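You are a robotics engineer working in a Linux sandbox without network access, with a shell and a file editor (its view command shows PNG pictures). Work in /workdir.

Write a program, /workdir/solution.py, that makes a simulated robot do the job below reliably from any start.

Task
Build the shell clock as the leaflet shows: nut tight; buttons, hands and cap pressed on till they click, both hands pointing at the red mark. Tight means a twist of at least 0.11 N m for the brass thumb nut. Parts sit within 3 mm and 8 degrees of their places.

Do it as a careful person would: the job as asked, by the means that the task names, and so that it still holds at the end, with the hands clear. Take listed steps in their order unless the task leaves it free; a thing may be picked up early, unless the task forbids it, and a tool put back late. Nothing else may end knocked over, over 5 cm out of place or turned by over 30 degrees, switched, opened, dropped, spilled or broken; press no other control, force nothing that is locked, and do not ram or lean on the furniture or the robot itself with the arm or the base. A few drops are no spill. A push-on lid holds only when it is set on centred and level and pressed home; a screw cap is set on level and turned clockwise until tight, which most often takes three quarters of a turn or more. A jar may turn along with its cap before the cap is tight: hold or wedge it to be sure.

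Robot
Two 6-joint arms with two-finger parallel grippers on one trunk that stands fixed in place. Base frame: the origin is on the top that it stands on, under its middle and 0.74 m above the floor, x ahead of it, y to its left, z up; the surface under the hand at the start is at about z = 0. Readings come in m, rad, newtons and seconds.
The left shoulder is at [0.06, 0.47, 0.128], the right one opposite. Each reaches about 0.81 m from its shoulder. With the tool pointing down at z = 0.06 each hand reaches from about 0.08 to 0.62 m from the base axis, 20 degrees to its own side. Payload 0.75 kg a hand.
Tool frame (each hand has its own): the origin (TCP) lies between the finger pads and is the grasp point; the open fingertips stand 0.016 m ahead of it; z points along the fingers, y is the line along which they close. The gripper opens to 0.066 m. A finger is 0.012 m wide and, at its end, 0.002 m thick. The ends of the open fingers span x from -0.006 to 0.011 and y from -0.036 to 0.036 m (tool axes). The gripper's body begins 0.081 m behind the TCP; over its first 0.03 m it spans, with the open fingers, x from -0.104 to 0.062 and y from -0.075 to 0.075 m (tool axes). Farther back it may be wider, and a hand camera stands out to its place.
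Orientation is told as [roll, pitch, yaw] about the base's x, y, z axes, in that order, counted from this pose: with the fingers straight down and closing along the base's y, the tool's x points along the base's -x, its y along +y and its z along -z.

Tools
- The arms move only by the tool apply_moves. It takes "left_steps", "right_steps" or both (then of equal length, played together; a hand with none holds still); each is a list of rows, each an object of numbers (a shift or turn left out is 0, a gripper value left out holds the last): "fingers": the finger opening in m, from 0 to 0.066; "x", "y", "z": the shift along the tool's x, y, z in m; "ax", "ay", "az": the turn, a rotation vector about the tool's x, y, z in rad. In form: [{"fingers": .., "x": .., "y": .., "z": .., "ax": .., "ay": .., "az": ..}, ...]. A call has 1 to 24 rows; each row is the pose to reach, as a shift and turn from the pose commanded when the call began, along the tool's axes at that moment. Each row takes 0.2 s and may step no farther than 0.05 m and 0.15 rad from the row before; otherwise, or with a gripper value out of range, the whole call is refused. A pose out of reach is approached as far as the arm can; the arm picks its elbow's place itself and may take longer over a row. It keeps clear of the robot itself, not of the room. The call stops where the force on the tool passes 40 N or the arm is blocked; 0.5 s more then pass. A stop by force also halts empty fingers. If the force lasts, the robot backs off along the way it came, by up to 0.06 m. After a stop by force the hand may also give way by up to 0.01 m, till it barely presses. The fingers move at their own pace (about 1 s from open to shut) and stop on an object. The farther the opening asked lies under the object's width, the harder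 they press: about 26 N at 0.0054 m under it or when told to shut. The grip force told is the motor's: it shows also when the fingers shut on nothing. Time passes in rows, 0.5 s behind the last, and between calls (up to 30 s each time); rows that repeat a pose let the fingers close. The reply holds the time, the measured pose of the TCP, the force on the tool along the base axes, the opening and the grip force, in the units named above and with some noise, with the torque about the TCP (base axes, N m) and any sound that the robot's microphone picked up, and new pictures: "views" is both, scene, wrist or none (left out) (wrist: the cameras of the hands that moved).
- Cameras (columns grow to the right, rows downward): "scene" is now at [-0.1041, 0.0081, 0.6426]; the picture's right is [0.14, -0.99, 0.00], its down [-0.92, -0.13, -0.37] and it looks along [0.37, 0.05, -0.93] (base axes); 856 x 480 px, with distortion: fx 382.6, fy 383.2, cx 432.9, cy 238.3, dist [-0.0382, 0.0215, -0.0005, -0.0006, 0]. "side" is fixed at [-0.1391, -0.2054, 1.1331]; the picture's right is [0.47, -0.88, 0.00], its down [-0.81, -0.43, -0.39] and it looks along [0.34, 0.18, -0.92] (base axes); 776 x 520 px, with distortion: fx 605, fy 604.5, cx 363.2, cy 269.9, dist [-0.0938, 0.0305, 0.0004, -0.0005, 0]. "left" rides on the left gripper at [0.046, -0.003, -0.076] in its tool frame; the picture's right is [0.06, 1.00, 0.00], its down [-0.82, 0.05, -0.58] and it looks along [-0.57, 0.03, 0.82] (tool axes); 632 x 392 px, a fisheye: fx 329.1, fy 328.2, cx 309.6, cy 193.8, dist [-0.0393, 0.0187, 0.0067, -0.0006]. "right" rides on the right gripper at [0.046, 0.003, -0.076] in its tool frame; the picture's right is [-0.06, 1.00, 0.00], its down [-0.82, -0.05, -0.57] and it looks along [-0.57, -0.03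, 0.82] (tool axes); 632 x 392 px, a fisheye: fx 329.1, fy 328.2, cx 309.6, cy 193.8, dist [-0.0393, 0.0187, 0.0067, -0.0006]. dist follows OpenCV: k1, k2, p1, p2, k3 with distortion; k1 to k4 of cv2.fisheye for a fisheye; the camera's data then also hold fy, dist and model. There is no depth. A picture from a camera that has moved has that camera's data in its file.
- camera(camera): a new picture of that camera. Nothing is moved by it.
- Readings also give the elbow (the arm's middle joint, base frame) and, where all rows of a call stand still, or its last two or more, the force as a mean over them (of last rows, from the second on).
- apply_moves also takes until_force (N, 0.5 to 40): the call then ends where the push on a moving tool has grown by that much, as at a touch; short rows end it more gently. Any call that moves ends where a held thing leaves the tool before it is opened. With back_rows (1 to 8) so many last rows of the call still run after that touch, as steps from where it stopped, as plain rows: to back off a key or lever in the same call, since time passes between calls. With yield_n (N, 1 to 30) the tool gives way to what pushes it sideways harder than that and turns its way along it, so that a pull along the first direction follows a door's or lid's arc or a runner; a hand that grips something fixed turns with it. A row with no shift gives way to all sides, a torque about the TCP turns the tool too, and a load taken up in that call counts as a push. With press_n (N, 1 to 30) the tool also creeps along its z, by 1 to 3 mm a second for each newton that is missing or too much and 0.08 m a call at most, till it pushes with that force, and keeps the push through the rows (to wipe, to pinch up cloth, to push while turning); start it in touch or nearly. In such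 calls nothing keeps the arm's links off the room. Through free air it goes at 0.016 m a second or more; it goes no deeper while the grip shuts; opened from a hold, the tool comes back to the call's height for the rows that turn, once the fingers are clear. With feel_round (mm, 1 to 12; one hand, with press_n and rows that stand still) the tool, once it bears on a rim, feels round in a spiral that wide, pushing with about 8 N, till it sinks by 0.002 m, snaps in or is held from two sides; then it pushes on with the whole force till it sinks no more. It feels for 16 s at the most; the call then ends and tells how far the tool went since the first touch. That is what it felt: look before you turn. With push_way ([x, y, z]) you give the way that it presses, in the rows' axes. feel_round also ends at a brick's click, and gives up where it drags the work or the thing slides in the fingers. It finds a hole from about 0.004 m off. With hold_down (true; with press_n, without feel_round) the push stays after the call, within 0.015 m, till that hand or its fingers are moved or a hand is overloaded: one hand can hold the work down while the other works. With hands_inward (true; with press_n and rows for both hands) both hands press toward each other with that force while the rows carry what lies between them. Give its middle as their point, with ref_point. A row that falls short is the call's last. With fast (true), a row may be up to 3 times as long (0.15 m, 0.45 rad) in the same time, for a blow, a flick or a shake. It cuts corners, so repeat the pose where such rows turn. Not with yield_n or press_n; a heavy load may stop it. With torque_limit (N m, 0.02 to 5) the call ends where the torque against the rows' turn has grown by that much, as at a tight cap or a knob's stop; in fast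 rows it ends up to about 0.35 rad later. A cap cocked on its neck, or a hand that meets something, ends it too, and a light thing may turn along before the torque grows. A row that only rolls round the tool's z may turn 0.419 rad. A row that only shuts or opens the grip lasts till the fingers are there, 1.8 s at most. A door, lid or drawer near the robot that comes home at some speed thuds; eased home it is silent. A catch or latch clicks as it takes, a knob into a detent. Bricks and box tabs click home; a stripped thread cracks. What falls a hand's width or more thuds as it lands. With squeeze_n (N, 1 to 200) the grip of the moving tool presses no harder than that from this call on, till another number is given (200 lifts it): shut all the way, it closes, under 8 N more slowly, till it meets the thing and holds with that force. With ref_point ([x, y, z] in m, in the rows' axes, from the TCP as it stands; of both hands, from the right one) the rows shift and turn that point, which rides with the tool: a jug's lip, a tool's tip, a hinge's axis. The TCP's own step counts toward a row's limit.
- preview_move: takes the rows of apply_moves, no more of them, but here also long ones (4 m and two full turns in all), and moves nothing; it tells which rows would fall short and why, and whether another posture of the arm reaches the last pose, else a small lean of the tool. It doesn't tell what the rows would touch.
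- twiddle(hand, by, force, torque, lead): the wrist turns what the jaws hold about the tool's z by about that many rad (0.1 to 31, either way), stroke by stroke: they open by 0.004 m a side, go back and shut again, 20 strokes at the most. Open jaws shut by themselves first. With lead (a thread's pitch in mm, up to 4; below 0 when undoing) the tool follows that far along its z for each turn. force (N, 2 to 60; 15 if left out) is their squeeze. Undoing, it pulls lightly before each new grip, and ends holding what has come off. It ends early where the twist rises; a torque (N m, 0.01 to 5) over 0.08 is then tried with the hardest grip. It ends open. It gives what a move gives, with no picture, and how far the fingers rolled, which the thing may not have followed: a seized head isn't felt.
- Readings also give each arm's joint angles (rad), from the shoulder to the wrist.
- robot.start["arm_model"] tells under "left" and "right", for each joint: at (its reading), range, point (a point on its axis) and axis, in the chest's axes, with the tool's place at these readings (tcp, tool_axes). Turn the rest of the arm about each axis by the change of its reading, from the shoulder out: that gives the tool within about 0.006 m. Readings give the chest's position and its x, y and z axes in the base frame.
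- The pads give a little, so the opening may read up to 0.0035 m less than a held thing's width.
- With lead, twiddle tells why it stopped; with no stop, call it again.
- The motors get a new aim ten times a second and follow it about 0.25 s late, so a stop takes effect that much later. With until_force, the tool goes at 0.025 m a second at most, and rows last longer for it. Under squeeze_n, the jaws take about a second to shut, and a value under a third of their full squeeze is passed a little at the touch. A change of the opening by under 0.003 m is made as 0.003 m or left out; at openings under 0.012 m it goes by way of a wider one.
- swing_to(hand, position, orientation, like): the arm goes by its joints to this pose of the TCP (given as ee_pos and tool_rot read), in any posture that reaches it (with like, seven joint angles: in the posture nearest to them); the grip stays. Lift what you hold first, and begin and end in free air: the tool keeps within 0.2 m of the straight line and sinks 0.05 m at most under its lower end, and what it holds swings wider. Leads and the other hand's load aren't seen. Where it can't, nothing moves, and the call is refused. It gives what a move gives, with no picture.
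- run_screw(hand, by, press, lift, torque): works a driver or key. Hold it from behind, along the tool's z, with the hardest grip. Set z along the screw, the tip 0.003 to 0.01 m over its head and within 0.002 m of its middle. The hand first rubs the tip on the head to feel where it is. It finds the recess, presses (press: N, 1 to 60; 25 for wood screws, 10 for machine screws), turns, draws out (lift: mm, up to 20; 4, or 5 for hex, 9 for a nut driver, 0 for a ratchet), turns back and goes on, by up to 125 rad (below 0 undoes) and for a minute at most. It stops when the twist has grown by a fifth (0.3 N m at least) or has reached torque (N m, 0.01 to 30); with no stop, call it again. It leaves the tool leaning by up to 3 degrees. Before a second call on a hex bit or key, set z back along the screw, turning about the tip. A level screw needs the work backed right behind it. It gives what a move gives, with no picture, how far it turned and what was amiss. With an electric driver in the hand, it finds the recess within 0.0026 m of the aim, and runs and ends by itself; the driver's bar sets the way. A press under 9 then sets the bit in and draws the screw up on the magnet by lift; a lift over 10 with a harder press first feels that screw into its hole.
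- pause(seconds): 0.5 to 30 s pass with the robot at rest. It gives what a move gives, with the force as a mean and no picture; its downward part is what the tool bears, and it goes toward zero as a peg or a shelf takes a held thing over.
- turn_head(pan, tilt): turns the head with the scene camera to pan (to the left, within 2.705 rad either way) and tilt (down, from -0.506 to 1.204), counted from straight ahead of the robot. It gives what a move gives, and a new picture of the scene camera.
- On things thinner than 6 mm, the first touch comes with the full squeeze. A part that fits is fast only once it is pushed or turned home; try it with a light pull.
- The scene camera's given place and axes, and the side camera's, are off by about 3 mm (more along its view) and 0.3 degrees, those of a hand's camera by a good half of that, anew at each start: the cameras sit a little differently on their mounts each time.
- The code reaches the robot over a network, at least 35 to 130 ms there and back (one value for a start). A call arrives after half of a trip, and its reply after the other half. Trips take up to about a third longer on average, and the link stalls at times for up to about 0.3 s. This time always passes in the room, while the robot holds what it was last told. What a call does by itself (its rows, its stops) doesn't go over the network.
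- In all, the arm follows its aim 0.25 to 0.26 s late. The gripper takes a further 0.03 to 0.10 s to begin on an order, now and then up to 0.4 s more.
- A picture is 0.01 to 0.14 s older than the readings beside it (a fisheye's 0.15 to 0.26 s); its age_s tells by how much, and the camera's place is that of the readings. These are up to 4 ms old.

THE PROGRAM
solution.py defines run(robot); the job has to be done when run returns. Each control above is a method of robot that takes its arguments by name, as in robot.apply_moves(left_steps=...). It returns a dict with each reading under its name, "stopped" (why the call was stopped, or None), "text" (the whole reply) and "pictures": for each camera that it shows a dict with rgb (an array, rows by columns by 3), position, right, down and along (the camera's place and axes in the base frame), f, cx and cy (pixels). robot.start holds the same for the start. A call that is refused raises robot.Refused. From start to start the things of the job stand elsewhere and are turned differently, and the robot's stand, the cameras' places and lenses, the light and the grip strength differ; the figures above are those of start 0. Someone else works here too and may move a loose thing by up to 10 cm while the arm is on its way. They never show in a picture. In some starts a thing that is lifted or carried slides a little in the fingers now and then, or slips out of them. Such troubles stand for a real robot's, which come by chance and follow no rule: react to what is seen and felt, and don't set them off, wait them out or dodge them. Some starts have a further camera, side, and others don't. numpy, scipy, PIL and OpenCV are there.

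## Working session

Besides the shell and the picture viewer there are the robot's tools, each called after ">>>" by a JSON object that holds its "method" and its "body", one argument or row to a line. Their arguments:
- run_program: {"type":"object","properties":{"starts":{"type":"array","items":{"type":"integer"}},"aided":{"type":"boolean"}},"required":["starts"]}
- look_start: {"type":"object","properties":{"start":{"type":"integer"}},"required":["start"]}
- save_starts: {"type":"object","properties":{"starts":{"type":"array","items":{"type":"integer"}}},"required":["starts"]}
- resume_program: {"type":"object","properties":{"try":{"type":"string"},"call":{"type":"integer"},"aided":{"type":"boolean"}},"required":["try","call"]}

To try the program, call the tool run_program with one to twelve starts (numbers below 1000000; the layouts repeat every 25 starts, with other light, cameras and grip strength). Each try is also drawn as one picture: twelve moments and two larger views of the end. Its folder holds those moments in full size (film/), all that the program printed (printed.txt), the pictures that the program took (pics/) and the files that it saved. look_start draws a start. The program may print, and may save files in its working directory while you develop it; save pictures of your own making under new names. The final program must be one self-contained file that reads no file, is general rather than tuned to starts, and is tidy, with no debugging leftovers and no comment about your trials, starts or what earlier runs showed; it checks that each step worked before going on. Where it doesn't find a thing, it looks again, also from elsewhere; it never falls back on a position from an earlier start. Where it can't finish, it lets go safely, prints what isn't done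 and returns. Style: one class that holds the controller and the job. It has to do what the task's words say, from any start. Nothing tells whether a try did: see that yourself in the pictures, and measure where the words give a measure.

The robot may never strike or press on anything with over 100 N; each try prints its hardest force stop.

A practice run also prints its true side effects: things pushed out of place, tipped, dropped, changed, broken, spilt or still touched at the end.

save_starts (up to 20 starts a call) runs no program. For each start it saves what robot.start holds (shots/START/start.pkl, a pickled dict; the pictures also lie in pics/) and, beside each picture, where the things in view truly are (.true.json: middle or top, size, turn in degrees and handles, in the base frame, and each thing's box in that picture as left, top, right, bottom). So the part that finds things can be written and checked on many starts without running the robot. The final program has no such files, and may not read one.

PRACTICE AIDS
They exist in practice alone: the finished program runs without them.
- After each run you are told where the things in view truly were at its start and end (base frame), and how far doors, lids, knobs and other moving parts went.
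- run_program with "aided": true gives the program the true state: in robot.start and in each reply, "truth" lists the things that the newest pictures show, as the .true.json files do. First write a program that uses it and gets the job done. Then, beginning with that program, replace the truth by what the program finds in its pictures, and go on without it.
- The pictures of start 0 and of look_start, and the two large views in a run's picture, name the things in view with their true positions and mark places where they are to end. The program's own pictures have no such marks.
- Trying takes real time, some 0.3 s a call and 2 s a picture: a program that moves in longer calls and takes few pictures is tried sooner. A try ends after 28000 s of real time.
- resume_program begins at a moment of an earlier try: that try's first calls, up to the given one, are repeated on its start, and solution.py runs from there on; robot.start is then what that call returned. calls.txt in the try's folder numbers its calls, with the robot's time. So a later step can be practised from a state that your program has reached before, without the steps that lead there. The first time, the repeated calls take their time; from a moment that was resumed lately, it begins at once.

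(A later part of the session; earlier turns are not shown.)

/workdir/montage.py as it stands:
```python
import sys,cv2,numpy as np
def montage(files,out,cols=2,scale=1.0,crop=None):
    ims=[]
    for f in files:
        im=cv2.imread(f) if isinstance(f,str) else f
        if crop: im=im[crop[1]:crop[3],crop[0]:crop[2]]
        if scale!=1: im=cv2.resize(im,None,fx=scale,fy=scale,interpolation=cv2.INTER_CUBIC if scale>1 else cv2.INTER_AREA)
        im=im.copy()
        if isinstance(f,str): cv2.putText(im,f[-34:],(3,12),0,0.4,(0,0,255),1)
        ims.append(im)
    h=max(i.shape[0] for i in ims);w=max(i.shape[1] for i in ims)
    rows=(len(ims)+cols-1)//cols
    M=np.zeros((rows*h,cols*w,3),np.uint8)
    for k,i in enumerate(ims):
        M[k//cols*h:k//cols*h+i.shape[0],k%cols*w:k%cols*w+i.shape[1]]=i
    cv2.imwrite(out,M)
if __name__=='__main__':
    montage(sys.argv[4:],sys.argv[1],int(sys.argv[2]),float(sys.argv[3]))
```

```bash
cd /workdir; grep -v "^time" runs/005_start2/printed.txt | sed -n '1,14p;60,82p' | cut -c1-150; python3 - <<'E'
import pickle
st,log=pickle.load(open('runs/005_start2/log.pkl','rb'))
seen=set()
for i,(n,k,o) in enumerate(log):
    for l in o['text'].split('\n'):
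        key=l.split(':')[0]
        if key not in st and 'joints allow' not in key: print(i,n,l[:300])
    for kk in o:
        if kk not in st and kk not in seen: seen.add(kk); print('key',kk,o[kk])
E
```

```text
1 right t 1.8 p [ 0.2545 -0.4198  0.2209] err [4.5 0.2 0.9] rerr [ 0.1 -0.3  0.1] F [2.6, 0.2, 2.6] T [0.03, -0.04, 0.05] op 0.0661 0.0 stop None
2 left t 4.1 p [0.2758 0.0467 0.2341] err [-0.2  2.7 -5.9] rerr [ 1.2  0.2 -0.4] F [-3.7, 7.6, -4.2] T [0.01, 0.04, -0.1] op 0.0661 0.0 stop None
3 left t 5.1 p [0.2783 0.0423 0.1503] err [ 2.3 -1.7 -9.7] rerr [ 1.7  0.4 -0.3] F [4.0, -7.9, 0.1] T [-0.04, 0.01, -0.09] op 0.0661 0.0 stop None
4 left t 6.2 p [0.2102 0.0436 0.1105] err [ 4.2 -0.4 -9.5] rerr [ 1.8  0.1 -0.4] F [2.9, -7.8, -0.4] T [-0.03, 0.05, -0.06] op 0.0661 0.0 stop None
5 left t 8.4 p [0.297  0.1321 0.1127] err [ 1.  -1.9 -7.3] rerr [1.1 0.  0.2] F [3.7, -6.2, -0.8] T [-0.01, 0.09, 0.08] op 0.0661 0.0 stop None
6 left t 10.7 p [ 0.2991 -0.044   0.1151] err [ 3.1  2.  -4.9] rerr [ 1.  -0.3 -0.3] F [-5.1, 11.1, -2.7] T [-0.01, 0.02, -0.03] op 0.0661 0.1 stop No
7 left t 12.0 p [0.3876 0.0449 0.1093] err [  1.6   0.9 -10.7] rerr [1.4 0.2 0.5] F [7.6, -10.2, 0.5] T [0.07, 0.0, 0.06] op 0.0661 0.1 stop None
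8 left t 14.4 p [0.3001 0.0442 0.119 ] err [  4.1   0.2 -11. ] rerr [1.6 0.2 0.5] F [4.5, -7.7, -0.4] T [0.08, -0.03, 0.07] op 0.0661 0.0 stop None
9 left t 18.1 p [0.2997 0.0443 0.1187] err [  3.7   0.3 -11.3] rerr [ 1.3  0.1 -0.2] F [4.3, -7.9, 0.0] T [0.03, 0.07, -0.03] op 0.0661 0.1 stop None
10 left t 21.7 p [0.2165 0.2208 0.1289] err [ 0.5 -3.2 -1.1] rerr [ 0.7 -0.3  0.2] F [2.0, -4.4, 0.1] T [0.04, 0.05, 0.07] op 0.0661 0.0 stop None
11 left t 23.1 p [0.3737 0.1959 0.1275] err [-2.3  1.9 -2.5] rerr [0.8 0.2 0.3] F [-4.1, 3.9, -1.0] T [0.04, -0.08, 0.03] op 0.0661 0.0 stop None
12 left t 25.8 p [0.1279 0.0979 0.1256] err [ 1.9  3.9 -4.4] rerr [ 1.  -0.6 -0.5] F [-1.0, 5.3, -1.7] T [-0.04, 0.0, -0.06] op 0.0661 0.0 stop None
13 left t 27.2 p [0.2465 0.0941 0.1226] err [ 0.5  0.1 -7.4] rerr [1.1 0.2 0.6] F [2.2, -4.9, 0.7] T [-0.02, 0.05, 0.08] op 0.0661 0.2 stop None
14 left t 29.0 p [0.2654 0.0469 0.126 ] err [-0.6  2.9 -4. ] rerr [ 1.  -0.5 -1. ] F [-2.8, 5.5, -0.9] T [0.03, -0.05, -0.08] op 0.0661 0.1 stop None
62 left t 67.6 p [0.2682 0.044  0.1179] err [ 2.2  0.  -6.1] rerr [ 0.9 -0.3 -0.1] F [0.4, -1.0, -0.2] T [-0.07, -0.03, -0.11] op 0.0661 0.0 stop None
63 left t 68.4 p [0.2673 0.0459 0.1178] err [ 1.3  1.9 -9.2] rerr [ 1.4 -0.1 -0.1] F [0.1, 0.7, -1.3] T [-0.04, -0.04, -0.06] op 0.0661 0.0 stop None
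64 left t 69.2 p [0.2669 0.0467 0.1191] err [  0.9   2.7 -10.9] rerr [ 1.7 -0.  -0.1] F [-0.8, 2.9, -2.7] T [-0.05, -0.03, -0.05] op 0.0661 0.1 stop N
66 left t 72.6 p [0.2521 0.4193 0.2208] err [ 2.1 -0.7  0.8] rerr [ 0.  -0.3  0.3] F [2.7, -1.5, 2.1] T [0.01, -0.07, 0.08] op 0.0661 0.1 stop None
67 right t 75.6 p [0.2764 0.0029 0.2323] err [  0.4 -41.1  -7.7] rerr [-1.2 -0.4  0.3] F [-1.7, -6.3, -2.4] T [0.05, 0.0, 0.09] op 0.0661 0.1 stop Non
68 right t 76.8 p [0.2768 0.0032 0.1429] err [  0.8 -40.8 -17.1] rerr [-2.1 -0.2  0.4] F [5.3, 10.5, 1.1] T [-0.04, -0.01, 0.05] op 0.0661 0.0 stop No
69 right t 77.8 p [0.2052 0.0031 0.1023] err [ -0.8 -40.9 -17.7] rerr [-1.9 -0.5  0.6] F [2.6, 9.2, -0.2] T [-0.04, -0.01, 0.08] op 0.0661 0.0 stop No
70 right t 80.0 p [ 0.294  -0.0855  0.1072] err [ -2.  -39.5 -12.8] rerr [-1.6 -0.3 -0.4] F [4.0, 6.9, 0.6] T [-0.04, 0.06, -0.05] op 0.0661 0.1 stop 
71 right t 82.4 p [0.2969 0.0532 0.1088] err [  0.9 -80.8 -11.2] rerr [-1.5 -0.3 11.7] F [-1.8, -2.7, 0.7] T [-0.01, 0.06, 0.09] op 0.0661 0.1 stop No
72 right t 83.7 p [ 0.4015 -0.0181  0.1052] err [ 15.5 -62.1 -14.8] rerr [-1.9  0.4 11. ] F [0.0, -1.0, -1.0] T [0.02, 0.03, -0.06] op 0.0661 0.2 stop
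73 right t 86.2 p [ 0.3159 -0.0321  0.1132] err [ 19.9 -76.1 -16.8] rerr [-1.8  0.1 10.8] F [4.7, 9.1, 1.2] T [-0.09, 0.0, -0.07] op 0.0661 0.1 stop N
74 right t 89.8 p [ 0.3145 -0.0328  0.1128] err [ 18.5 -76.8 -17.2] rerr [-1.8  0.  12. ] F [2.7, 4.0, -0.7] T [-0.04, -0.01, 0.08] op 0.0661 0.0 stop
75 right t 93.5 p [ 0.2705 -0.2229  0.1225] err [ 54.5 -86.9  -7.5] rerr [-0.9 -0.2 11.6] F [3.1, 3.7, 1.0] T [-0.01, -0.03, -0.1] op 0.0661 0.0 stop 
76 right t 94.9 p [ 0.4171 -0.1649  0.1238] err [ 41.1 -58.9  -6.2] rerr [-1.  -0.1 11.2] F [-4.6, -3.6, -1.2] T [0.05, 0.0, -0.09] op 0.0661 0.0 stop
77 right t 97.5 p [ 0.1585 -0.1142  0.1189] err [  32.5 -108.2  -11.1] rerr [-1.3 -0.6 12.1] F [2.0, 4.9, -0.2] T [-0.06, 0.04, 0.09] op 0.0661 0.1 st
78 right t 99.0 p [ 0.2734 -0.089   0.1243] err [ 27.4 -83.   -5.7] rerr [-0.9 -0.2 11.3] F [1.1, 3.1, 2.3] T [0.01, 0.05, -0.1] op 0.0661 0.0 stop No
79 right t 100.8 p [ 0.2814 -0.0397  0.1207] err [ 15.4 -83.7  -9.3] rerr [-1.1 -0.6 12.6] F [-4.1, -6.2, -1.2] T [0.0, -0.02, 0.1] op 0.0661 0.0 stop
80 right t 101.6 p [ 0.2826 -0.0388  0.1207] err [ 14.6 -82.8  -9.3] rerr [-1.2 -0.5 12.3] F [-3.9, -6.4, -1.9] T [0.03, -0.05, 0.03] op 0.0661 0.0 st
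81 right t 102.4 p [ 0.2846 -0.038   0.1208] err [ 14.6 -82.   -9.2] rerr [-1.2 -0.5 12.2] F [-3.9, -7.4, -1.5] T [0.03, -0.04, 0.01] op 0.0661 0.0 st
82 right t 103.3 p [ 0.2872 -0.0376  0.1205] err [ 15.2 -81.6  -9.5] rerr [-1.2 -0.5 11.9] F [-2.9, -4.5, -1.4] T [0.0, -0.05, -0.05] op 0.0661 0.2 st
83 right t 104.1 p [ 0.289  -0.0371  0.1214] err [ 15.  -81.1  -8.6] rerr [-1.2 -0.5 11.8] F [-3.5, -6.6, -2.4] T [0.03, -0.05, -0.06] op 0.0661 0.1 s
84 right t 104.9 p [ 0.2908 -0.0365  0.1209] err [ 14.8 -80.5  -9.1] rerr [-1.2 -0.5 11.8] F [-3.9, -7.1, -1.5] T [0.03, -0.08, -0.09] op 0.0661 0.0 s
85 right t 105.7 p [ 0.291  -0.0367  0.1209] err [ 17.  -80.7  -9.1] rerr [-1.2 -0.5 11.8] F [-1.1, -1.4, 0.0] T [-0.04, 0.05, -0.02] op 0.0661 0.0 st
key right joints allow a turn about the tool's z of [2.793, -3.316]
key left joints allow a turn about the tool's z of [4.014, -1.92]
30 camera taken
key taken 
47 camera taken
64 camera taken
66 apply_moves right hand out of reach, approached as far as the arm can: row 11 (row 11: the arm is stretched; short by 0.039 m and 0.0 rad)
key right hand out of reach, approached as far as the arm can row 11 (row 11: the arm is stretched; short by 0.039 m and 0.0 rad)
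70 apply_moves right hand out of reach, approached as far as the arm can: row 7 (row 7: the arm is stretched; short by 0.015 m and 0.07 rad)
95 camera taken
112 camera taken
129 camera taken
```

```bash
cd /workdir; python3 - <<'E'
import cv2,glob
from montage import montage
fs=sorted(glob.glob('runs/005_start4/pics/0*_left.png'))[1:7]+sorted(glob.glob('runs/005_start4/pics/*_right.png'))[1:10]
montage(fs,'view/b.png',3,1)
E
```

```text
(no output)
```

View /workdir/view/b.png

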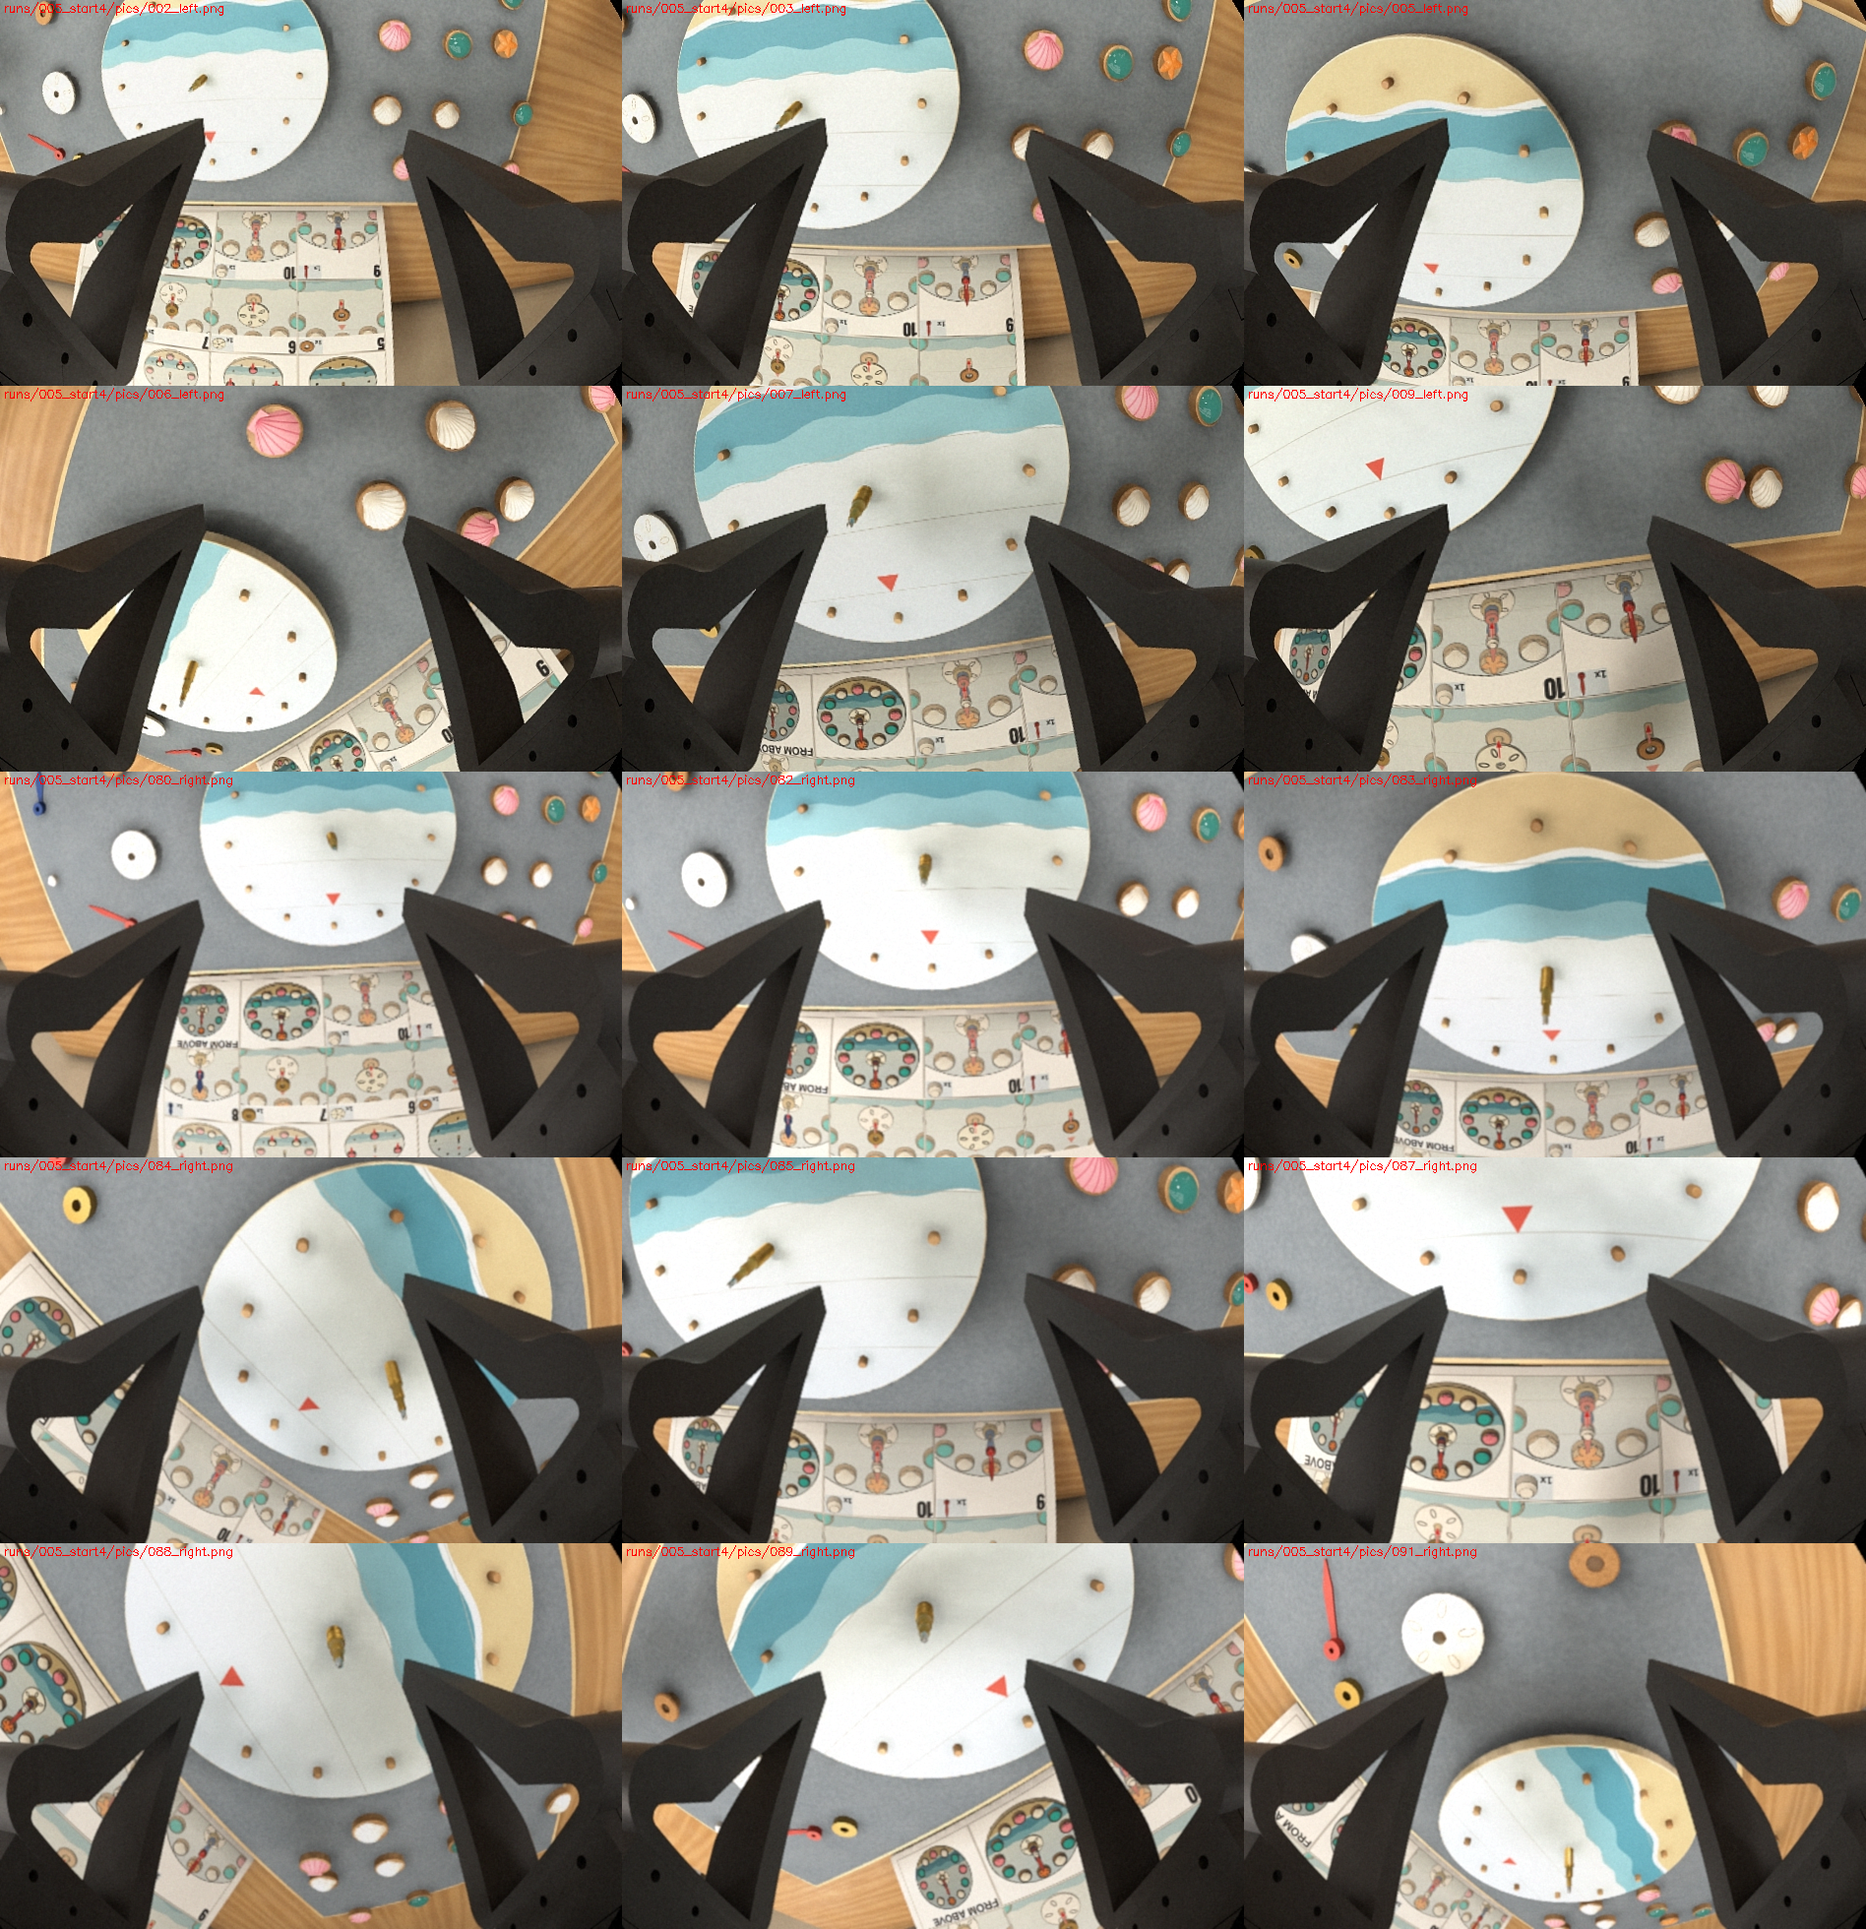

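```bash
cd /workdir; cat > dev/cam.py <<'E'
import numpy as np, cv2, pickle
from scipy.spatial.transform import Rotation as Rot
from scipy import ndimage as ndi
R0=np.diag([-1.,1,-1])
def rpy(r): return Rot.from_euler('xyz',r).as_matrix()@R0
np.set_printoptions(precision=4,suppress=True,linewidth=200)
def T_(R,p):
    T=np.eye(4);T[:3,:3]=R;T[:3,3]=p;return T
def camT(pic):
    R=np.c_[pic['right'],pic['down'],pic['along']]; u,_,v=np.linalg.svd(R)
    return T_(u@v,pic['position'])
def toolT(o,h): return T_(rpy(o[h+'_tool_rot']),o[h+'_ee_pos'])
def proj(pic,P):
    P=np.asarray(P,float); d=pic['dist']
    r=np.hypot(P[...,0],P[...,1])+1e-12
    if pic['model']=='fisheye':
        t=np.arctan2(r,P[...,2]); t2=t*t
        s=t*(1+t2*(d[0]+t2*(d[1]+t2*(d[2]+t2*d[3]))))/r
        x,y=P[...,0]*s,P[...,1]*s
    else:
        x,y=P[...,0]/P[...,2],P[...,1]/P[...,2]; r2=x*x+y*y
        s=1+r2*(d[0]+r2*(d[1]+r2*d[4]))
        x,y=x*s+2*d[2]*x*y+d[3]*(r2+2*x*x),y*s+d[2]*(r2+2*y*y)+2*d[3]*x*y
    return np.stack([x*pic['f']+pic['cx'],y*pic['fy']+pic['cy']],-1)
def ray(pic,uv):
    uv=np.asarray(uv,float); p=uv.reshape(-1,1,2)
    K=np.array([[pic['f'],0,pic['cx']],[0,pic['fy'],pic['cy']],[0,0,1]])
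    n=(cv2.fisheye.undistortPoints(p,K,np.array(pic['dist'],float)) if pic['model']=='fisheye' else cv2.undistortPoints(p,K,np.array(pic['dist'],float))).reshape(-1,2)
    n=np.c_[n,np.ones(len(n))]; n/=np.linalg.norm(n,axis=1)[:,None]
    return n.reshape(uv.shape[:-1]+(3,))
def ap(T,P): return np.asarray(P)@T[:3,:3].T+T[:3,3]
inv=np.linalg.inv
E
python3 - <<'E'
import sys; sys.path.insert(0,'dev')
from cam import *
import os
for h in ['left','right']:
  ims=[]
  for s in [0,1,2,3,5,7,10,11,13,17,19,25]:
    st=pickle.load(open(f'shots/{s}/start.pkl','rb'))
    p=st['pictures'][h]; M=inv(toolT(st,h))@camT(p)
    g=p['rgb'].max(2)
    def tip(x0,x1):
        m=g[100:160,x0:x1]<100; y,x=np.nonzero(m); i=np.argmin(y); return int(x[i]+x0),int(y[i]+100)
    print(h,s,p['f'],p['fy'],p['cx'],p['cy'],p['rgb'].shape,p['dist'],M[:3,3],np.degrees(Rot.from_matrix(M[:3,:3]).as_euler('xyz')).round(2),tip(180,230),tip(390,440))
E
```

```text
left 0 329.1 328.2 309.6 193.8 (392, 632, 3) [-0.0393  0.0187  0.0067 -0.0006] [ 0.0463 -0.0032 -0.0758] [-35.12   0.02  86.54] (209, 116) (422, 130)
left 1 329.1 328.2 309.6 193.8 (392, 632, 3) [-0.0393  0.0187  0.0067 -0.0006] [ 0.0469 -0.0027 -0.0761] [-35.15  -0.    86.63] (197, 119) (415, 131)
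left 2 329.1 328.2 309.6 193.8 (392, 632, 3) [-0.0393  0.0187  0.0067 -0.0006] [ 0.0467 -0.0025 -0.0761] [-35.08   0.08  86.65] (197, 120) (415, 133)
left 3 329.1 328.2 309.6 193.8 (392, 632, 3) [-0.0393  0.0187  0.0067 -0.0006] [ 0.0459 -0.0032 -0.0763] [-35.11  -0.05  86.59] (199, 119) (420, 132)
left 5 329.1 328.2 309.6 193.8 (392, 632, 3) [-0.0393  0.0187  0.0067 -0.0006] [ 0.0464 -0.0032 -0.0759] [-35.11  -0.    86.55] (211, 108) (422, 126)
left 7 329.1 328.2 309.6 193.8 (392, 632, 3) [-0.0393  0.0187  0.0067 -0.0006] [ 0.0472 -0.0032 -0.0761] [-35.13   0.    86.43] (200, 118) (419, 131)
left 10 329.1 328.2 309.6 193.8 (392, 632, 3) [-0.0393  0.0187  0.0067 -0.0006] [ 0.0468 -0.0031 -0.0759] [-35.15   0.11  86.63] (206, 101) (411, 135)
left 11 329.1 328.2 309.6 193.8 (392, 632, 3) [-0.0393  0.0187  0.0067 -0.0006] [ 0.046  -0.0023 -0.0763] [-35.16   0.01  86.63] (198, 121) (420, 135)
left 13 329.1 328.2 309.6 193.8 (392, 632, 3) [-0.0393  0.0187  0.0067 -0.0006] [ 0.0464 -0.0037 -0.0763] [-35.12  -0.11  86.52] (199, 121) (413, 133)
left 17 329.1 328.2 309.6 193.8 (392, 632, 3) [-0.0393  0.0187  0.0067 -0.0006] [ 0.0456 -0.0024 -0.0762] [-35.06   0.15  86.56] (201, 114) (417, 128)
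left 19 329.1 328.2 309.6 193.8 (392, 632, 3) [-0.0393  0.0187  0.0067 -0.0006] [ 0.0461 -0.0035 -0.0762] [-35.08   0.02  86.48] (201, 122) (418, 134)
left 25 329.1 328.2 309.6 193.8 (392, 632, 3) [-0.0393  0.0187  0.0067 -0.0006] [ 0.0473 -0.003  -0.076 ] [-35.14  -0.    86.55] (196, 120) (410, 131)
right 0 329.1 328.2 309.6 193.8 (392, 632, 3) [-0.0393  0.0187  0.0067 -0.0006] [ 0.0466  0.0032 -0.076 ] [-35.05   0.11  93.39] (198, 133) (414, 120)
right 1 329.1 328.2 309.6 193.8 (392, 632, 3) [-0.0393  0.0187  0.0067 -0.0006] [ 0.0464  0.0034 -0.0761] [-35.21  -0.04  93.5 ] (204, 123) (419, 120)
right 2 329.1 328.2 309.6 193.8 (392, 632, 3) [-0.0393  0.0187  0.0067 -0.0006] [ 0.0462  0.0025 -0.0762] [-35.06  -0.    93.54] (180, 101) (413, 124)
right 3 329.1 328.2 309.6 193.8 (392, 632, 3) [-0.0393  0.0187  0.0067 -0.0006] [ 0.0469  0.0027 -0.0759] [-35.08  -0.01  93.41] (195, 122) (412, 116)
right 5 329.1 328.2 309.6 193.8 (392, 632, 3) [-0.0393  0.0187  0.0067 -0.0006] [ 0.0469  0.0028 -0.0761] [-35.05   0.01  93.4 ] (201, 132) (415, 120)
right 7 329.1 328.2 309.6 193.8 (392, 632, 3) [-0.0393  0.0187  0.0067 -0.0006] [ 0.046   0.0034 -0.0758] [-35.1   -0.01  93.26] (195, 129) (418, 117)
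right 10 329.1 328.2 309.6 193.8 (392, 632, 3) [-0.0393  0.0187  0.0067 -0.0006] [ 0.0464  0.0034 -0.0761] [-35.17   0.16  93.5 ] (200, 133) (393, 101)
right 11 329.1 328.2 309.6 193.8 (392, 632, 3) [-0.0393  0.0187  0.0067 -0.0006] [ 0.0464  0.0017 -0.076 ] [-35.1   -0.01  93.43] (195, 133) (410, 120)
right 13 329.1 328.2 309.6 193.8 (392, 632, 3) [-0.0393  0.0187  0.0067 -0.0006] [ 0.047   0.0033 -0.076 ] [-35.16  -0.    93.44] (204, 131) (416, 120)
right 17 329.1 328.2 309.6 193.8 (392, 632, 3) [-0.0393  0.0187  0.0067 -0.0006] [ 0.0467  0.0024 -0.0762] [-34.98   0.16  93.49] (195, 104) (409, 120)
right 19 329.1 328.2 309.6 193.8 (392, 632, 3) [-0.0393  0.0187  0.0067 -0.0006] [ 0.0468  0.0028 -0.0758] [-35.07   0.05  93.32] (187, 100) (418, 121)
right 25 329.1 328.2 309.6 193.8 (392, 632, 3) [-0.0393  0.0187  0.0067 -0.0006] [ 0.0458  0.0032 -0.0761] [-35.14   0.05  93.53] (204, 133) (417, 121)
```

```bash
cd /workdir; cat > dev/fit0.py <<'E'
from cam import *
from scipy.optimize import least_squares
class Img:
    def __init__(s,pic):
        s.pic=pic
        lab=cv2.cvtColor(pic['rgb'].astype(np.float32)/255,cv2.COLOR_RGB2Lab)*np.float32([1,1.3,1.3])
        s.lab=cv2.GaussianBlur(lab,(0,0),0.8)
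        s.gx=cv2.Sobel(s.lab,cv2.CV_32F,1,0,ksize=3,scale=1/8); s.gy=cv2.Sobel(s.lab,cv2.CV_32F,0,1,ksize=3,scale=1/8)
        v=cv2.GaussianBlur(pic['rgb'].max(2),(0,0),1)
        m=(v<85).astype(np.uint8); m=cv2.morphologyEx(m,cv2.MORPH_OPEN,np.ones((7,7)))
        s.mask=cv2.dilate(m,np.ones((11,11)))
        for poly in ([(0,170),(205,112),(215,150),(140,392),(0,392)],[(632,170),(410,112),(405,150),(480,392),(632,392)]):
            cv2.fillPoly(s.mask,[np.int32(poly)],1)
    def edge(s,uv,n):
        u=np.float32(uv[...,0]);v=np.float32(uv[...,1])
        gx=cv2.remap(s.gx,u,v,cv2.INTER_LINEAR);gy=cv2.remap(s.gy,u,v,cv2.INTER_LINEAR)
        return np.linalg.norm(gx*n[...,0:1]+gy*n[...,1:2],axis=-1)
    def free(s,uv):
        u=np.round(uv[...,0]).astype(int);v=np.round(uv[...,1]).astype(int)
        ok=(u>3)&(v>3)&(u<s.mask.shape[1]-4)&(v<s.mask.shape[0]-4)
        return ok&(s.mask[np.clip(v,0,s.mask.shape[0]-1),np.clip(u,0,s.mask.shape[1]-1)]==0)
def contours(cyls,eye,n=16):
    P=[];D=[];I=[]
    for k,(x,y,z0,z1,r,n) in enumerate(cyls):
        a=np.arange(n)*2*np.pi/n; e=np.c_[np.cos(a),np.sin(a),0*a]; t=np.c_[-e[:,1],e[:,0],0*a]
        rel=eye[:2]-[x,y]; d=np.hypot(*rel)
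        front=e[:,:2]@rel>r
        P.append(e[~front]*r+[x,y,z1]);D.append(t[~front]);I+=[(k,1)]*int((~front).sum())
        if k==0: P.append(e[front]*r+[x,y,z1]);D.append(t[front]);I+=[(k,2)]*int((front).sum())
        else: P.append(e[front]*r+[x,y,z0]);D.append(t[front]);I+=[(k,0)]*int(front.sum())
        if d>r*1.5 and k>0:
            for sg in (-1,1):
                b=np.arctan2(rel[1],rel[0])+sg*np.arccos(r/d)
                for f in (.25,.5,.75):
                    P.append([[x+r*np.cos(b),y+r*np.sin(b),z0+f*(z1-z0)]]);D.append([[0,0,1]]);I.append((k,3))
    return np.vstack(P),np.vstack(D),np.array(I)
def model(rp=0.09,pr=0.003,ph=0.007):
    return [(0,0,-0.012,0,0.115,200)]+[(rp*np.cos(a),rp*np.sin(a),0,ph,pr,14) for a in np.arange(12)*np.pi/6]
def step(T,d,c):
    R=Rot.from_rotvec(d[:3]).as_matrix()
    return T_(R,c-R@c+d[3:])@T
def outline(im,T,cyls):
    P,D,I=contours(cyls,inv(T)[:3,3])
    uv=proj(im.pic,ap(T,P)); t=proj(im.pic,ap(T,P+D*1e-5))-uv; t/=np.linalg.norm(t,axis=1)[:,None]
    return P,uv,np.c_[t[:,1],-t[:,0]],I
def search(im,uv,n,rng):
    o=np.arange(-rng,rng+.01,.5)
    q=uv[:,None]+n[:,None]*o[None,:,None]
    e=im.edge(q,np.broadcast_to(n[:,None],q.shape))*im.free(q)
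    pk=(e[:,1:-1]>=e[:,:-2])&(e[:,1:-1]>e[:,2:])&(e[:,:-2]>0)&(e[:,2:]>0)
    sc=np.minimum(e[:,1:-1],8)*pk*np.exp(-.5*(o[1:-1]/rng*1.3)**2)+1e-3*e[:,1:-1]*pk
    j=sc.argmax(1)+1; i=np.arange(len(uv))
    a,b,c=e[i,j-1],e[i,j],e[i,j+1]
    off=o[j]+.25*(a-c)/np.minimum(a-2*b+c,-1e-6)
    return off,b*(sc.max(1)>0)
def refine(im,T,cyls,rngs=(12,8,8,5,5,3,3,3)):
    for rng in rngs:
        P,uv,n,I=outline(im,T,cyls); ok=im.free(uv)
        P,uv,n,I=P[ok],uv[ok],n[ok],I[ok]
        off,st=search(im,uv,n,rng); w0=np.clip((st-1.5)/3,0,1)
        Pc=ap(T,P); c=np.zeros(3); J=np.zeros((len(P),6))
        for k in range(6):
            d=np.zeros(6);d[k]=1e-5
            J[:,k]=((proj(im.pic,ap(step(np.eye(4),d,c),Pc))-uv)*n).sum(1)/1e-5
        d=np.zeros(6); r=off
        for it in range(5):
            w=w0/(1+(r/(rng*.25))**2)
            d=np.linalg.solve(J.T@(J*w[:,None])+np.diag([1e2]*3+[1e4]*3),J.T@(w*off)); r=off-J@d
        T=step(T,d,c)
    return T,np.sum(w0*np.exp(-r*r/2))/max(len(P),60),(P,uv+n*off[:,None],n,w,I)
def find(im,T0,cyls):
    P,uv,n,I=outline(im,T0,cyls); Pc=ap(T0,P)
    H=[]
    g=np.radians(np.arange(-10,10.1,.75))
    sub=slice(None,None,2)
    rv=np.array([(a,b,0) for a in g for b in g])
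    Q=np.einsum('hij,nj->hni',Rot.from_rotvec(rv).as_matrix(),Pc[sub]); q=proj(im.pic,Q)
    sc=0
    for o in (-3,0,3):
        sc=np.maximum(sc,np.minimum(im.edge(q+n[sub]*o,np.broadcast_to(n[sub],q.shape)),6))
    sc=(sc*im.free(q)).sum(1).reshape(len(g),len(g))
    pk=np.flatnonzero((sc==ndi.maximum_filter(sc,3)).ravel()); pk=pk[np.argsort(-sc.ravel()[pk])][:8]
    res=[refine(im,step(T0,np.r_[rv[k],0,0,0],np.zeros(3)),cyls) for k in pk]
    return max(res,key=lambda r:r[1])
def draw(im,T,cyls,sc=1):
    a=cv2.resize(im.pic['rgb'][...,::-1],None,fx=sc,fy=sc,interpolation=cv2.INTER_CUBIC)
    for u in outline(im,T,cyls)[1]: cv2.circle(a,tuple(np.int32((u+.5)*sc)),1,(0,0,255),-1)
    return a
E
cat > dev/t1.py <<'E'
import sys; sys.path.insert(0,'dev')
from fit0 import *
out=[]
for run,c in (('005_start2',(0.296,0.044)),('005_start4',(0.346,-0.056))):
    st,log=pickle.load(open(f'runs/{run}/log.pkl','rb'))
    F=T_(np.eye(3),[*c,0.047])
    for i,(n,k,o) in enumerate(log):
        for h,p in o.get('pictures',{}).items():
            im=Img(p); C=camT(p)
            T,sc,obs=find(im,inv(C)@F,model())
            Ct=F@inv(T); To=toolT(o,h); Tt=Ct@inv(C)@To
            print(run,i,h,round(sc,2),To[:3,3],'dp',((Tt[:3,3]-To[:3,3])*1000).round(1),'dr',np.degrees(Rot.from_matrix(Tt[:3,:3]@To[:3,:3].T).as_rotvec()).round(2))
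            out.append((run,i,h,o,T,sc,obs))
pickle.dump(out,open('dev/t1.pkl','wb'))
E
time python3 dev/t1.py
```

```text
005_start2 1 left 0.84 [0.2758 0.0467 0.2341] dp [-0.1 17.8 11.5] dr [-0.6   0.66 -0.36]
005_start2 2 left 0.22 [0.2783 0.0423 0.1503] dp [ 2.3 10.3 -2. ] dr [1.11 0.07 0.79]
005_start2 3 left 0.76 [0.2102 0.0436 0.1105] dp [17.5 -0.4 15.8] dr [-0.43  0.69  0.33]
005_start2 4 left 0.7 [0.297  0.1321 0.1127] dp [-6.2 -4.5  5.8] dr [-0.85  0.81  2.6 ]
005_start2 5 left 0.77 [ 0.2991 -0.044   0.1151] dp [0.2 2.8 5.2] dr [ 0.03  0.7  -1.39]
005_start2 6 left 0.8 [0.3876 0.0449 0.1093] dp [-11.5 -12.9   5.9] dr [-0.7   1.08 -1.06]
005_start2 7 left 0.53 [0.3001 0.0442 0.119 ] dp [14.6  1.8  4. ] dr [-1.74  4.1  -1.1 ]
005_start2 8 left 0.65 [0.2997 0.0443 0.1187] dp [ 5.4 -1.3  6.4] dr [-0.1   3.25 -1.02]
005_start2 9 left 0.74 [0.2165 0.2208 0.1289] dp [ 1.9 -6.5  7.2] dr [-0.52  0.71  3.01]
005_start2 10 left 0.75 [0.3737 0.1959 0.1275] dp [-15.8   1.9   6.7] dr [-0.97  0.49  1.25]
005_start2 11 left 0.67 [0.1279 0.0979 0.1256] dp [9.4 4.1 9. ] dr [-0.13  1.81 -2.12]
005_start2 12 left 0.41 [0.2465 0.0941 0.1226] dp [-7.7  5.8  2.9] dr [ 0.03  3.99 -1.12]Traceback (most recent call last):
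  File "/workdir/dev/t1.py", line 11, in <module>
    Ct=F@inv(T); To=toolT(o,h); Tt=Ct@inv(C)@To
                    ~~~~~^^^^^
  File "/workdir/dev/cam.py", line 12, in toolT
    def toolT(o,h): return T_(rpy(o[h+'_tool_rot']),o[h+'_ee_pos'])
                                  ~^^^^^^^^^^^^^^^
KeyError: 'left_tool_rot'

real	0m4.016s
user	0m3.536s
sys	0m0.397s
```

```bash
cd /workdir; cat > dev/t1.py <<'E'
import sys; sys.path.insert(0,'dev'); sys.path.insert(0,'.')
from fit0 import *
from montage import montage
st,log=pickle.load(open(f'runs/005_start2/log.pkl','rb'))
F=T_(np.eye(3),[0.296,0.044,0.047])
ims=[]
for i in (1,3,5,7,9):
    p=log[i][2]['pictures']['left']; im=Img(p)
    for rp in (0.086,0.088,0.09,0.091,0.092,0.093,0.094,0.096):
        T,sc,obs=find(im,inv(camT(p))@F,model(rp)); print(round(sc,2),end=' ')
    print()
E
python3 dev/t1.py
```

```text
0.67 0.85 0.84 0.74 0.67 0.6 0.55 0.52 
0.59 0.72 0.76 0.66 0.58 0.53 0.52 0.34 
0.52 0.77 0.77 0.62 0.49 0.55 0.57 0.47 
0.59 0.76 0.53 0.5 0.54 0.54 0.52 0.5 
0.58 0.71 0.74 0.65 0.59 0.56 0.52 0.52 
```

```bash
cd /workdir; cat > dev/t1.py <<'E'
import sys; sys.path.insert(0,'dev'); sys.path.insert(0,'.')
from fit0 import *
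from montage import montage
out=[];ims=[]
M=model(0.089)
for run,c in (('005_start2',(0.296,0.044)),('005_start4',(0.346,-0.056))):
    st,log=pickle.load(open(f'runs/{run}/log.pkl','rb'))
    F=T_(np.eye(3),[*c,0.047]); last=dict(st)
    for i,(n,k,o) in enumerate(log):
        last={**last,**o}
        for h,p in o.get('pictures',{}).items():
            im=Img(p); C=camT(p)
            T,sc,obs=max((find(im,inv(C)@F@T_(Rot.from_euler('z',a).as_matrix(),[0,0,dz]),M) for a in (-.05,0,.05) for dz in (0,-0.008)),key=lambda r:r[1])
            Ct=F@inv(T); To=toolT(last,h); Tt=Ct@inv(C)@To
            print(run,i,h,round(sc,2),To[:3,3],'dp',((Tt[:3,3]-To[:3,3])*1000).round(1),'dr',np.degrees(Rot.from_matrix(Tt[:3,:3]@To[:3,:3].T).as_rotvec()).round(2))
            out.append((run,i,h,last,p,T,sc,obs))
            if run=='005_start2' and i in (3,5,6,9): ims.append(draw(im,T,M,3)[:750,300:1600])
montage(ims[:4],'view/a.png',2,0.75)
pickle.dump(out,open('dev/t1.pkl','wb'))
E
time python3 dev/t1.py
```

```text
005_start2 1 left 0.89 [0.2758 0.0467 0.2341] dp [ 1.4 17.3 11.4] dr [-0.5   0.95 -0.39]
005_start2 2 left 0.84 [0.2783 0.0423 0.1503] dp [-0.4 -0.9 26.1] dr [-0.61  0.93 -0.5 ]
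005_start2 3 left 0.82 [0.2102 0.0436 0.1105] dp [18.5 -0.4 16.6] dr [-0.48  1.11  0.33]
005_start2 4 left 0.79 [0.297  0.1321 0.1127] dp [-5.8 -6.1  6.3] dr [-0.46  0.9   2.56]
005_start2 5 left 0.84 [ 0.2991 -0.044   0.1151] dp [-0.4  4.7  7.2] dr [-0.85  0.98 -1.81]
005_start2 6 left 0.85 [0.3876 0.0449 0.1093] dp [-12.3 -12.6   6.3] dr [-0.82  0.7  -1.08]
005_start2 7 left 0.8 [0.3001 0.0442 0.119 ] dp [4.5 0.2 5.8] dr [-0.61  0.7   2.45]
005_start2 8 left 0.82 [0.2997 0.0443 0.1187] dp [-1.2  0.2  6.7] dr [-0.75  1.02 -3.3 ]
005_start2 9 left 0.77 [0.2165 0.2208 0.1289] dp [ 2.2 -6.8  5.9] dr [-0.74  0.65  3.04]
005_start2 10 left 0.78 [0.3737 0.1959 0.1275] dp [-16.2   1.8   5.9] dr [-1.15  0.33  1.19]
005_start2 11 left 0.7 [0.1279 0.0979 0.1256] dp [9.9 3.8 6.7] dr [-0.23  1.41 -2.07]
005_start2 12 left 0.76 [0.2465 0.0941 0.1226] dp [-16.8  -0.    6.1] dr [1.17 3.53 1.67]
005_start2 30 left 0.8 [0.2648 0.0454 0.1199] dp [-0.8 -0.3  6.5] dr [-0.5   1.01 -0.34]
005_start2 47 left 0.83 [0.2683 0.0435 0.1218] dp [-0.5 -0.2  6.8] dr [-0.56  0.98 -0.48]
005_start2 64 left 0.81 [0.2669 0.0467 0.1191] dp [-0.8 -0.4  6.6] dr [-0.56  0.93 -0.34]
005_start2 66 right 0.87 [0.2764 0.0029 0.2323] dp [-0.3 -4.5  1.3] dr [-2.89  0.31 -1.06]
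005_start2 67 right 0.81 [0.2768 0.0032 0.1429] dp [ 1.6 -1.9 14.3] dr [-2.19 -0.11 -0.94]
005_start2 68 right 0.77 [0.2052 0.0031 0.1023] dp [14.1 -3.9 11.9] dr [-1.95  0.01 -0.88]
005_start2 69 right 0.77 [ 0.294  -0.0855  0.1072] dp [-1.9 -2.1  4.8] dr [-2.   -0.03 -1.77]
005_start2 70 right 0.8 [0.2969 0.0532 0.1088] dp [-0.3 -6.6  4.9] dr [-1.76 -0.08 -0.7 ]
005_start2 71 right 0.77 [ 0.4015 -0.0181  0.1052] dp [-8.5  2.3  4.7] dr [-2.6   0.84 -0.63]
005_start2 72 right 0.8 [ 0.3159 -0.0321  0.1132] dp [ 4.  -4.9  6. ] dr [-2.08 -0.03 -1.82]
005_start2 73 right 0.83 [ 0.3145 -0.0328  0.1128] dp [ 1.5 -2.4  6.1] dr [-2.33  0.22  0.47]
005_start2 74 right 0.75 [ 0.2705 -0.2229  0.1225] dp [ 1.9 -2.2  6.1] dr [-1.87  0.29 -1.33]
005_start2 75 right 0.77 [ 0.4171 -0.1649  0.1238] dp [-8.7 -8.4  6. ] dr [-1.84  0.55 -1.37]
005_start2 76 right 0.76 [ 0.1585 -0.1142  0.1189] dp [ 8.  -5.5  4.9] dr [-1.97 -0.44  0.44]
005_start2 77 right 0.77 [ 0.2734 -0.089   0.1243] dp [-5.9 -6.5  1.6] dr [-2.67  1.32 -1.49]
005_start2 95 right 0.81 [ 0.2805 -0.0385  0.1163] dp [ 1.  -4.   5.8] dr [-2.07  0.   -0.49]
005_start2 112 right 0.81 [ 0.284  -0.041   0.1157] dp [ 0.8 -4.2  5.2] dr [-2.11 -0.01 -0.54]
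005_start2 129 right 0.81 [ 0.2836 -0.0406  0.1166] dp [ 1.2 -3.9  5.4] dr [-2.14  0.06 -0.53]
005_start4 1 left 0.89 [0.322  0.0339 0.2538] dp [-0.1  0.5  6.1] dr [ 0.52  0.61 -2.65]
005_start4 2 left 0.85 [0.322  0.0329 0.1662] dp [-0.4 -0.2 17.5] dr [ 0.15  0.59 -2.32]
005_start4 3 left 0.85 [0.2493 0.0309 0.1269] dp [13.2  1.7 12.4] dr [ 0.23  0.61 -1.71]
005_start4 4 left 0.8 [0.3364 0.1207 0.1297] dp [-4.9 -1.4  4.9] dr [-0.12  0.55 -0.38]
005_start4 5 left 0.85 [ 0.34   -0.0234  0.1327] dp [-0.1  1.8  4.3] dr [ 0.03  0.57 -2.71]
005_start4 6 left 0.89 [0.441  0.0489 0.1324] dp [-11.7  -7.8   7.1] dr [ 0.04  0.19 -2.88]
005_start4 7 left 0.82 [0.3542 0.0643 0.1361] dp [3.4 1.3 5.9] dr [ 0.09  0.64 -0.55]
005_start4 8 left 0.87 [0.3536 0.0651 0.1359] dp [0.1 0.1 8.2] dr [ 0.17  1.65 -3.81]
005_start4 9 left 0.81 [0.3038 0.2531 0.1434] dp [ 0.5 -2.2  5.6] dr [-0.35  0.45 -0.02]
005_start4 10 left 0.8 [0.4519 0.2001 0.144 ] dp [-12.4   5.7   5.8] dr [-0.68  0.52 -0.87]
005_start4 11 left 0.8 [0.1945 0.1397 0.1424] dp [5.  3.2 6.2] dr [-0.03  0.56 -3.35]
005_start4 12 left 0.81 [0.3094 0.1192 0.1474] dp [-1.1  3.1  5.3] dr [ 0.6  -0.13 -1.36]
005_start4 30 left 0.86 [0.3206 0.0703 0.1388] dp [-0.8  1.   5.7] dr [ 0.09  0.57 -2.18]
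005_start4 47 left 0.86 [0.3225 0.0681 0.1401] dp [-0.7  0.8  6.2] dr [ 0.09  0.53 -2.16]
005_start4 64 left 0.86 [0.3211 0.0708 0.1359] dp [-1.   1.   6.1] dr [ 0.06  0.56 -2.16]
005_start4 66 right 0.86 [ 0.324  -0.0592  0.2412] dp [ -0.7 -16.    4.1] dr [-0.91 -2.57 -0.49]
005_start4 67 right 0.82 [ 0.3259 -0.0559  0.1531] dp [ 1.8  4.2 24.1] dr [-0.71 -2.6   0.28]
005_start4 68 right 0.8 [ 0.256  -0.0531  0.113 ] dp [17.6  2.9 13.9] dr [-0.69 -2.63  0.24]
005_start4 69 right 0.78 [ 0.3444 -0.1447  0.1166] dp [0.8 3.8 5.1] dr [-0.98 -2.5   0.34]
005_start4 70 right 0.81 [0.3481 0.0257 0.1219] dp [-0.3  3.6  6.5] dr [-0.1  -2.54  0.06]
005_start4 71 right 0.81 [ 0.4403 -0.0603  0.1086] dp [-16.6  19.8   4.6] dr [-1.21 -2.62  0.77]
005_start4 72 right 0.82 [ 0.3522 -0.0639  0.1231] dp [4.9 2.5 3.6] dr [-0.88 -2.3  -2.5 ]
005_start4 73 right 0.79 [ 0.3516 -0.0645  0.1228] dp [1.9 3.4 4.7] dr [-1.34 -2.44  3.74]
005_start4 74 right 0.77 [ 0.2764 -0.2432  0.1286] dp [3.6 7.4 5.2] dr [-0.91 -2.22 -2.21]
005_start4 75 right 0.79 [ 0.4304 -0.2116  0.1314] dp [-17.8  -2.9   5.7] dr [-1.36 -1.99 -1.17]
005_start4 76 right 0.73 [ 0.1829 -0.1187  0.1288] dp [14.7 -0.6  5.5] dr [-0.34 -2.13  3.12]
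005_start4 77 right 0.74 [ 0.2989 -0.1151  0.1271] dp [-15.1   5.6   7.1] dr [-2.05  0.17 -0.32]
005_start4 95 right 0.8 [ 0.3166 -0.0661  0.1253] dp [1.2 3.1 4.5] dr [-0.83 -2.56  0.72]
005_start4 112 right 0.79 [ 0.318  -0.0681  0.1251] dp [0.7 3.5 3.4] dr [-1.19 -2.44  0.45]
005_start4 129 right 0.8 [ 0.3185 -0.0669  0.1267] dp [0.8 3.  3.4] dr [-0.96 -2.46  0.61]
real	1m26.862s
user	1m21.537s
sys	0m4.386s
```

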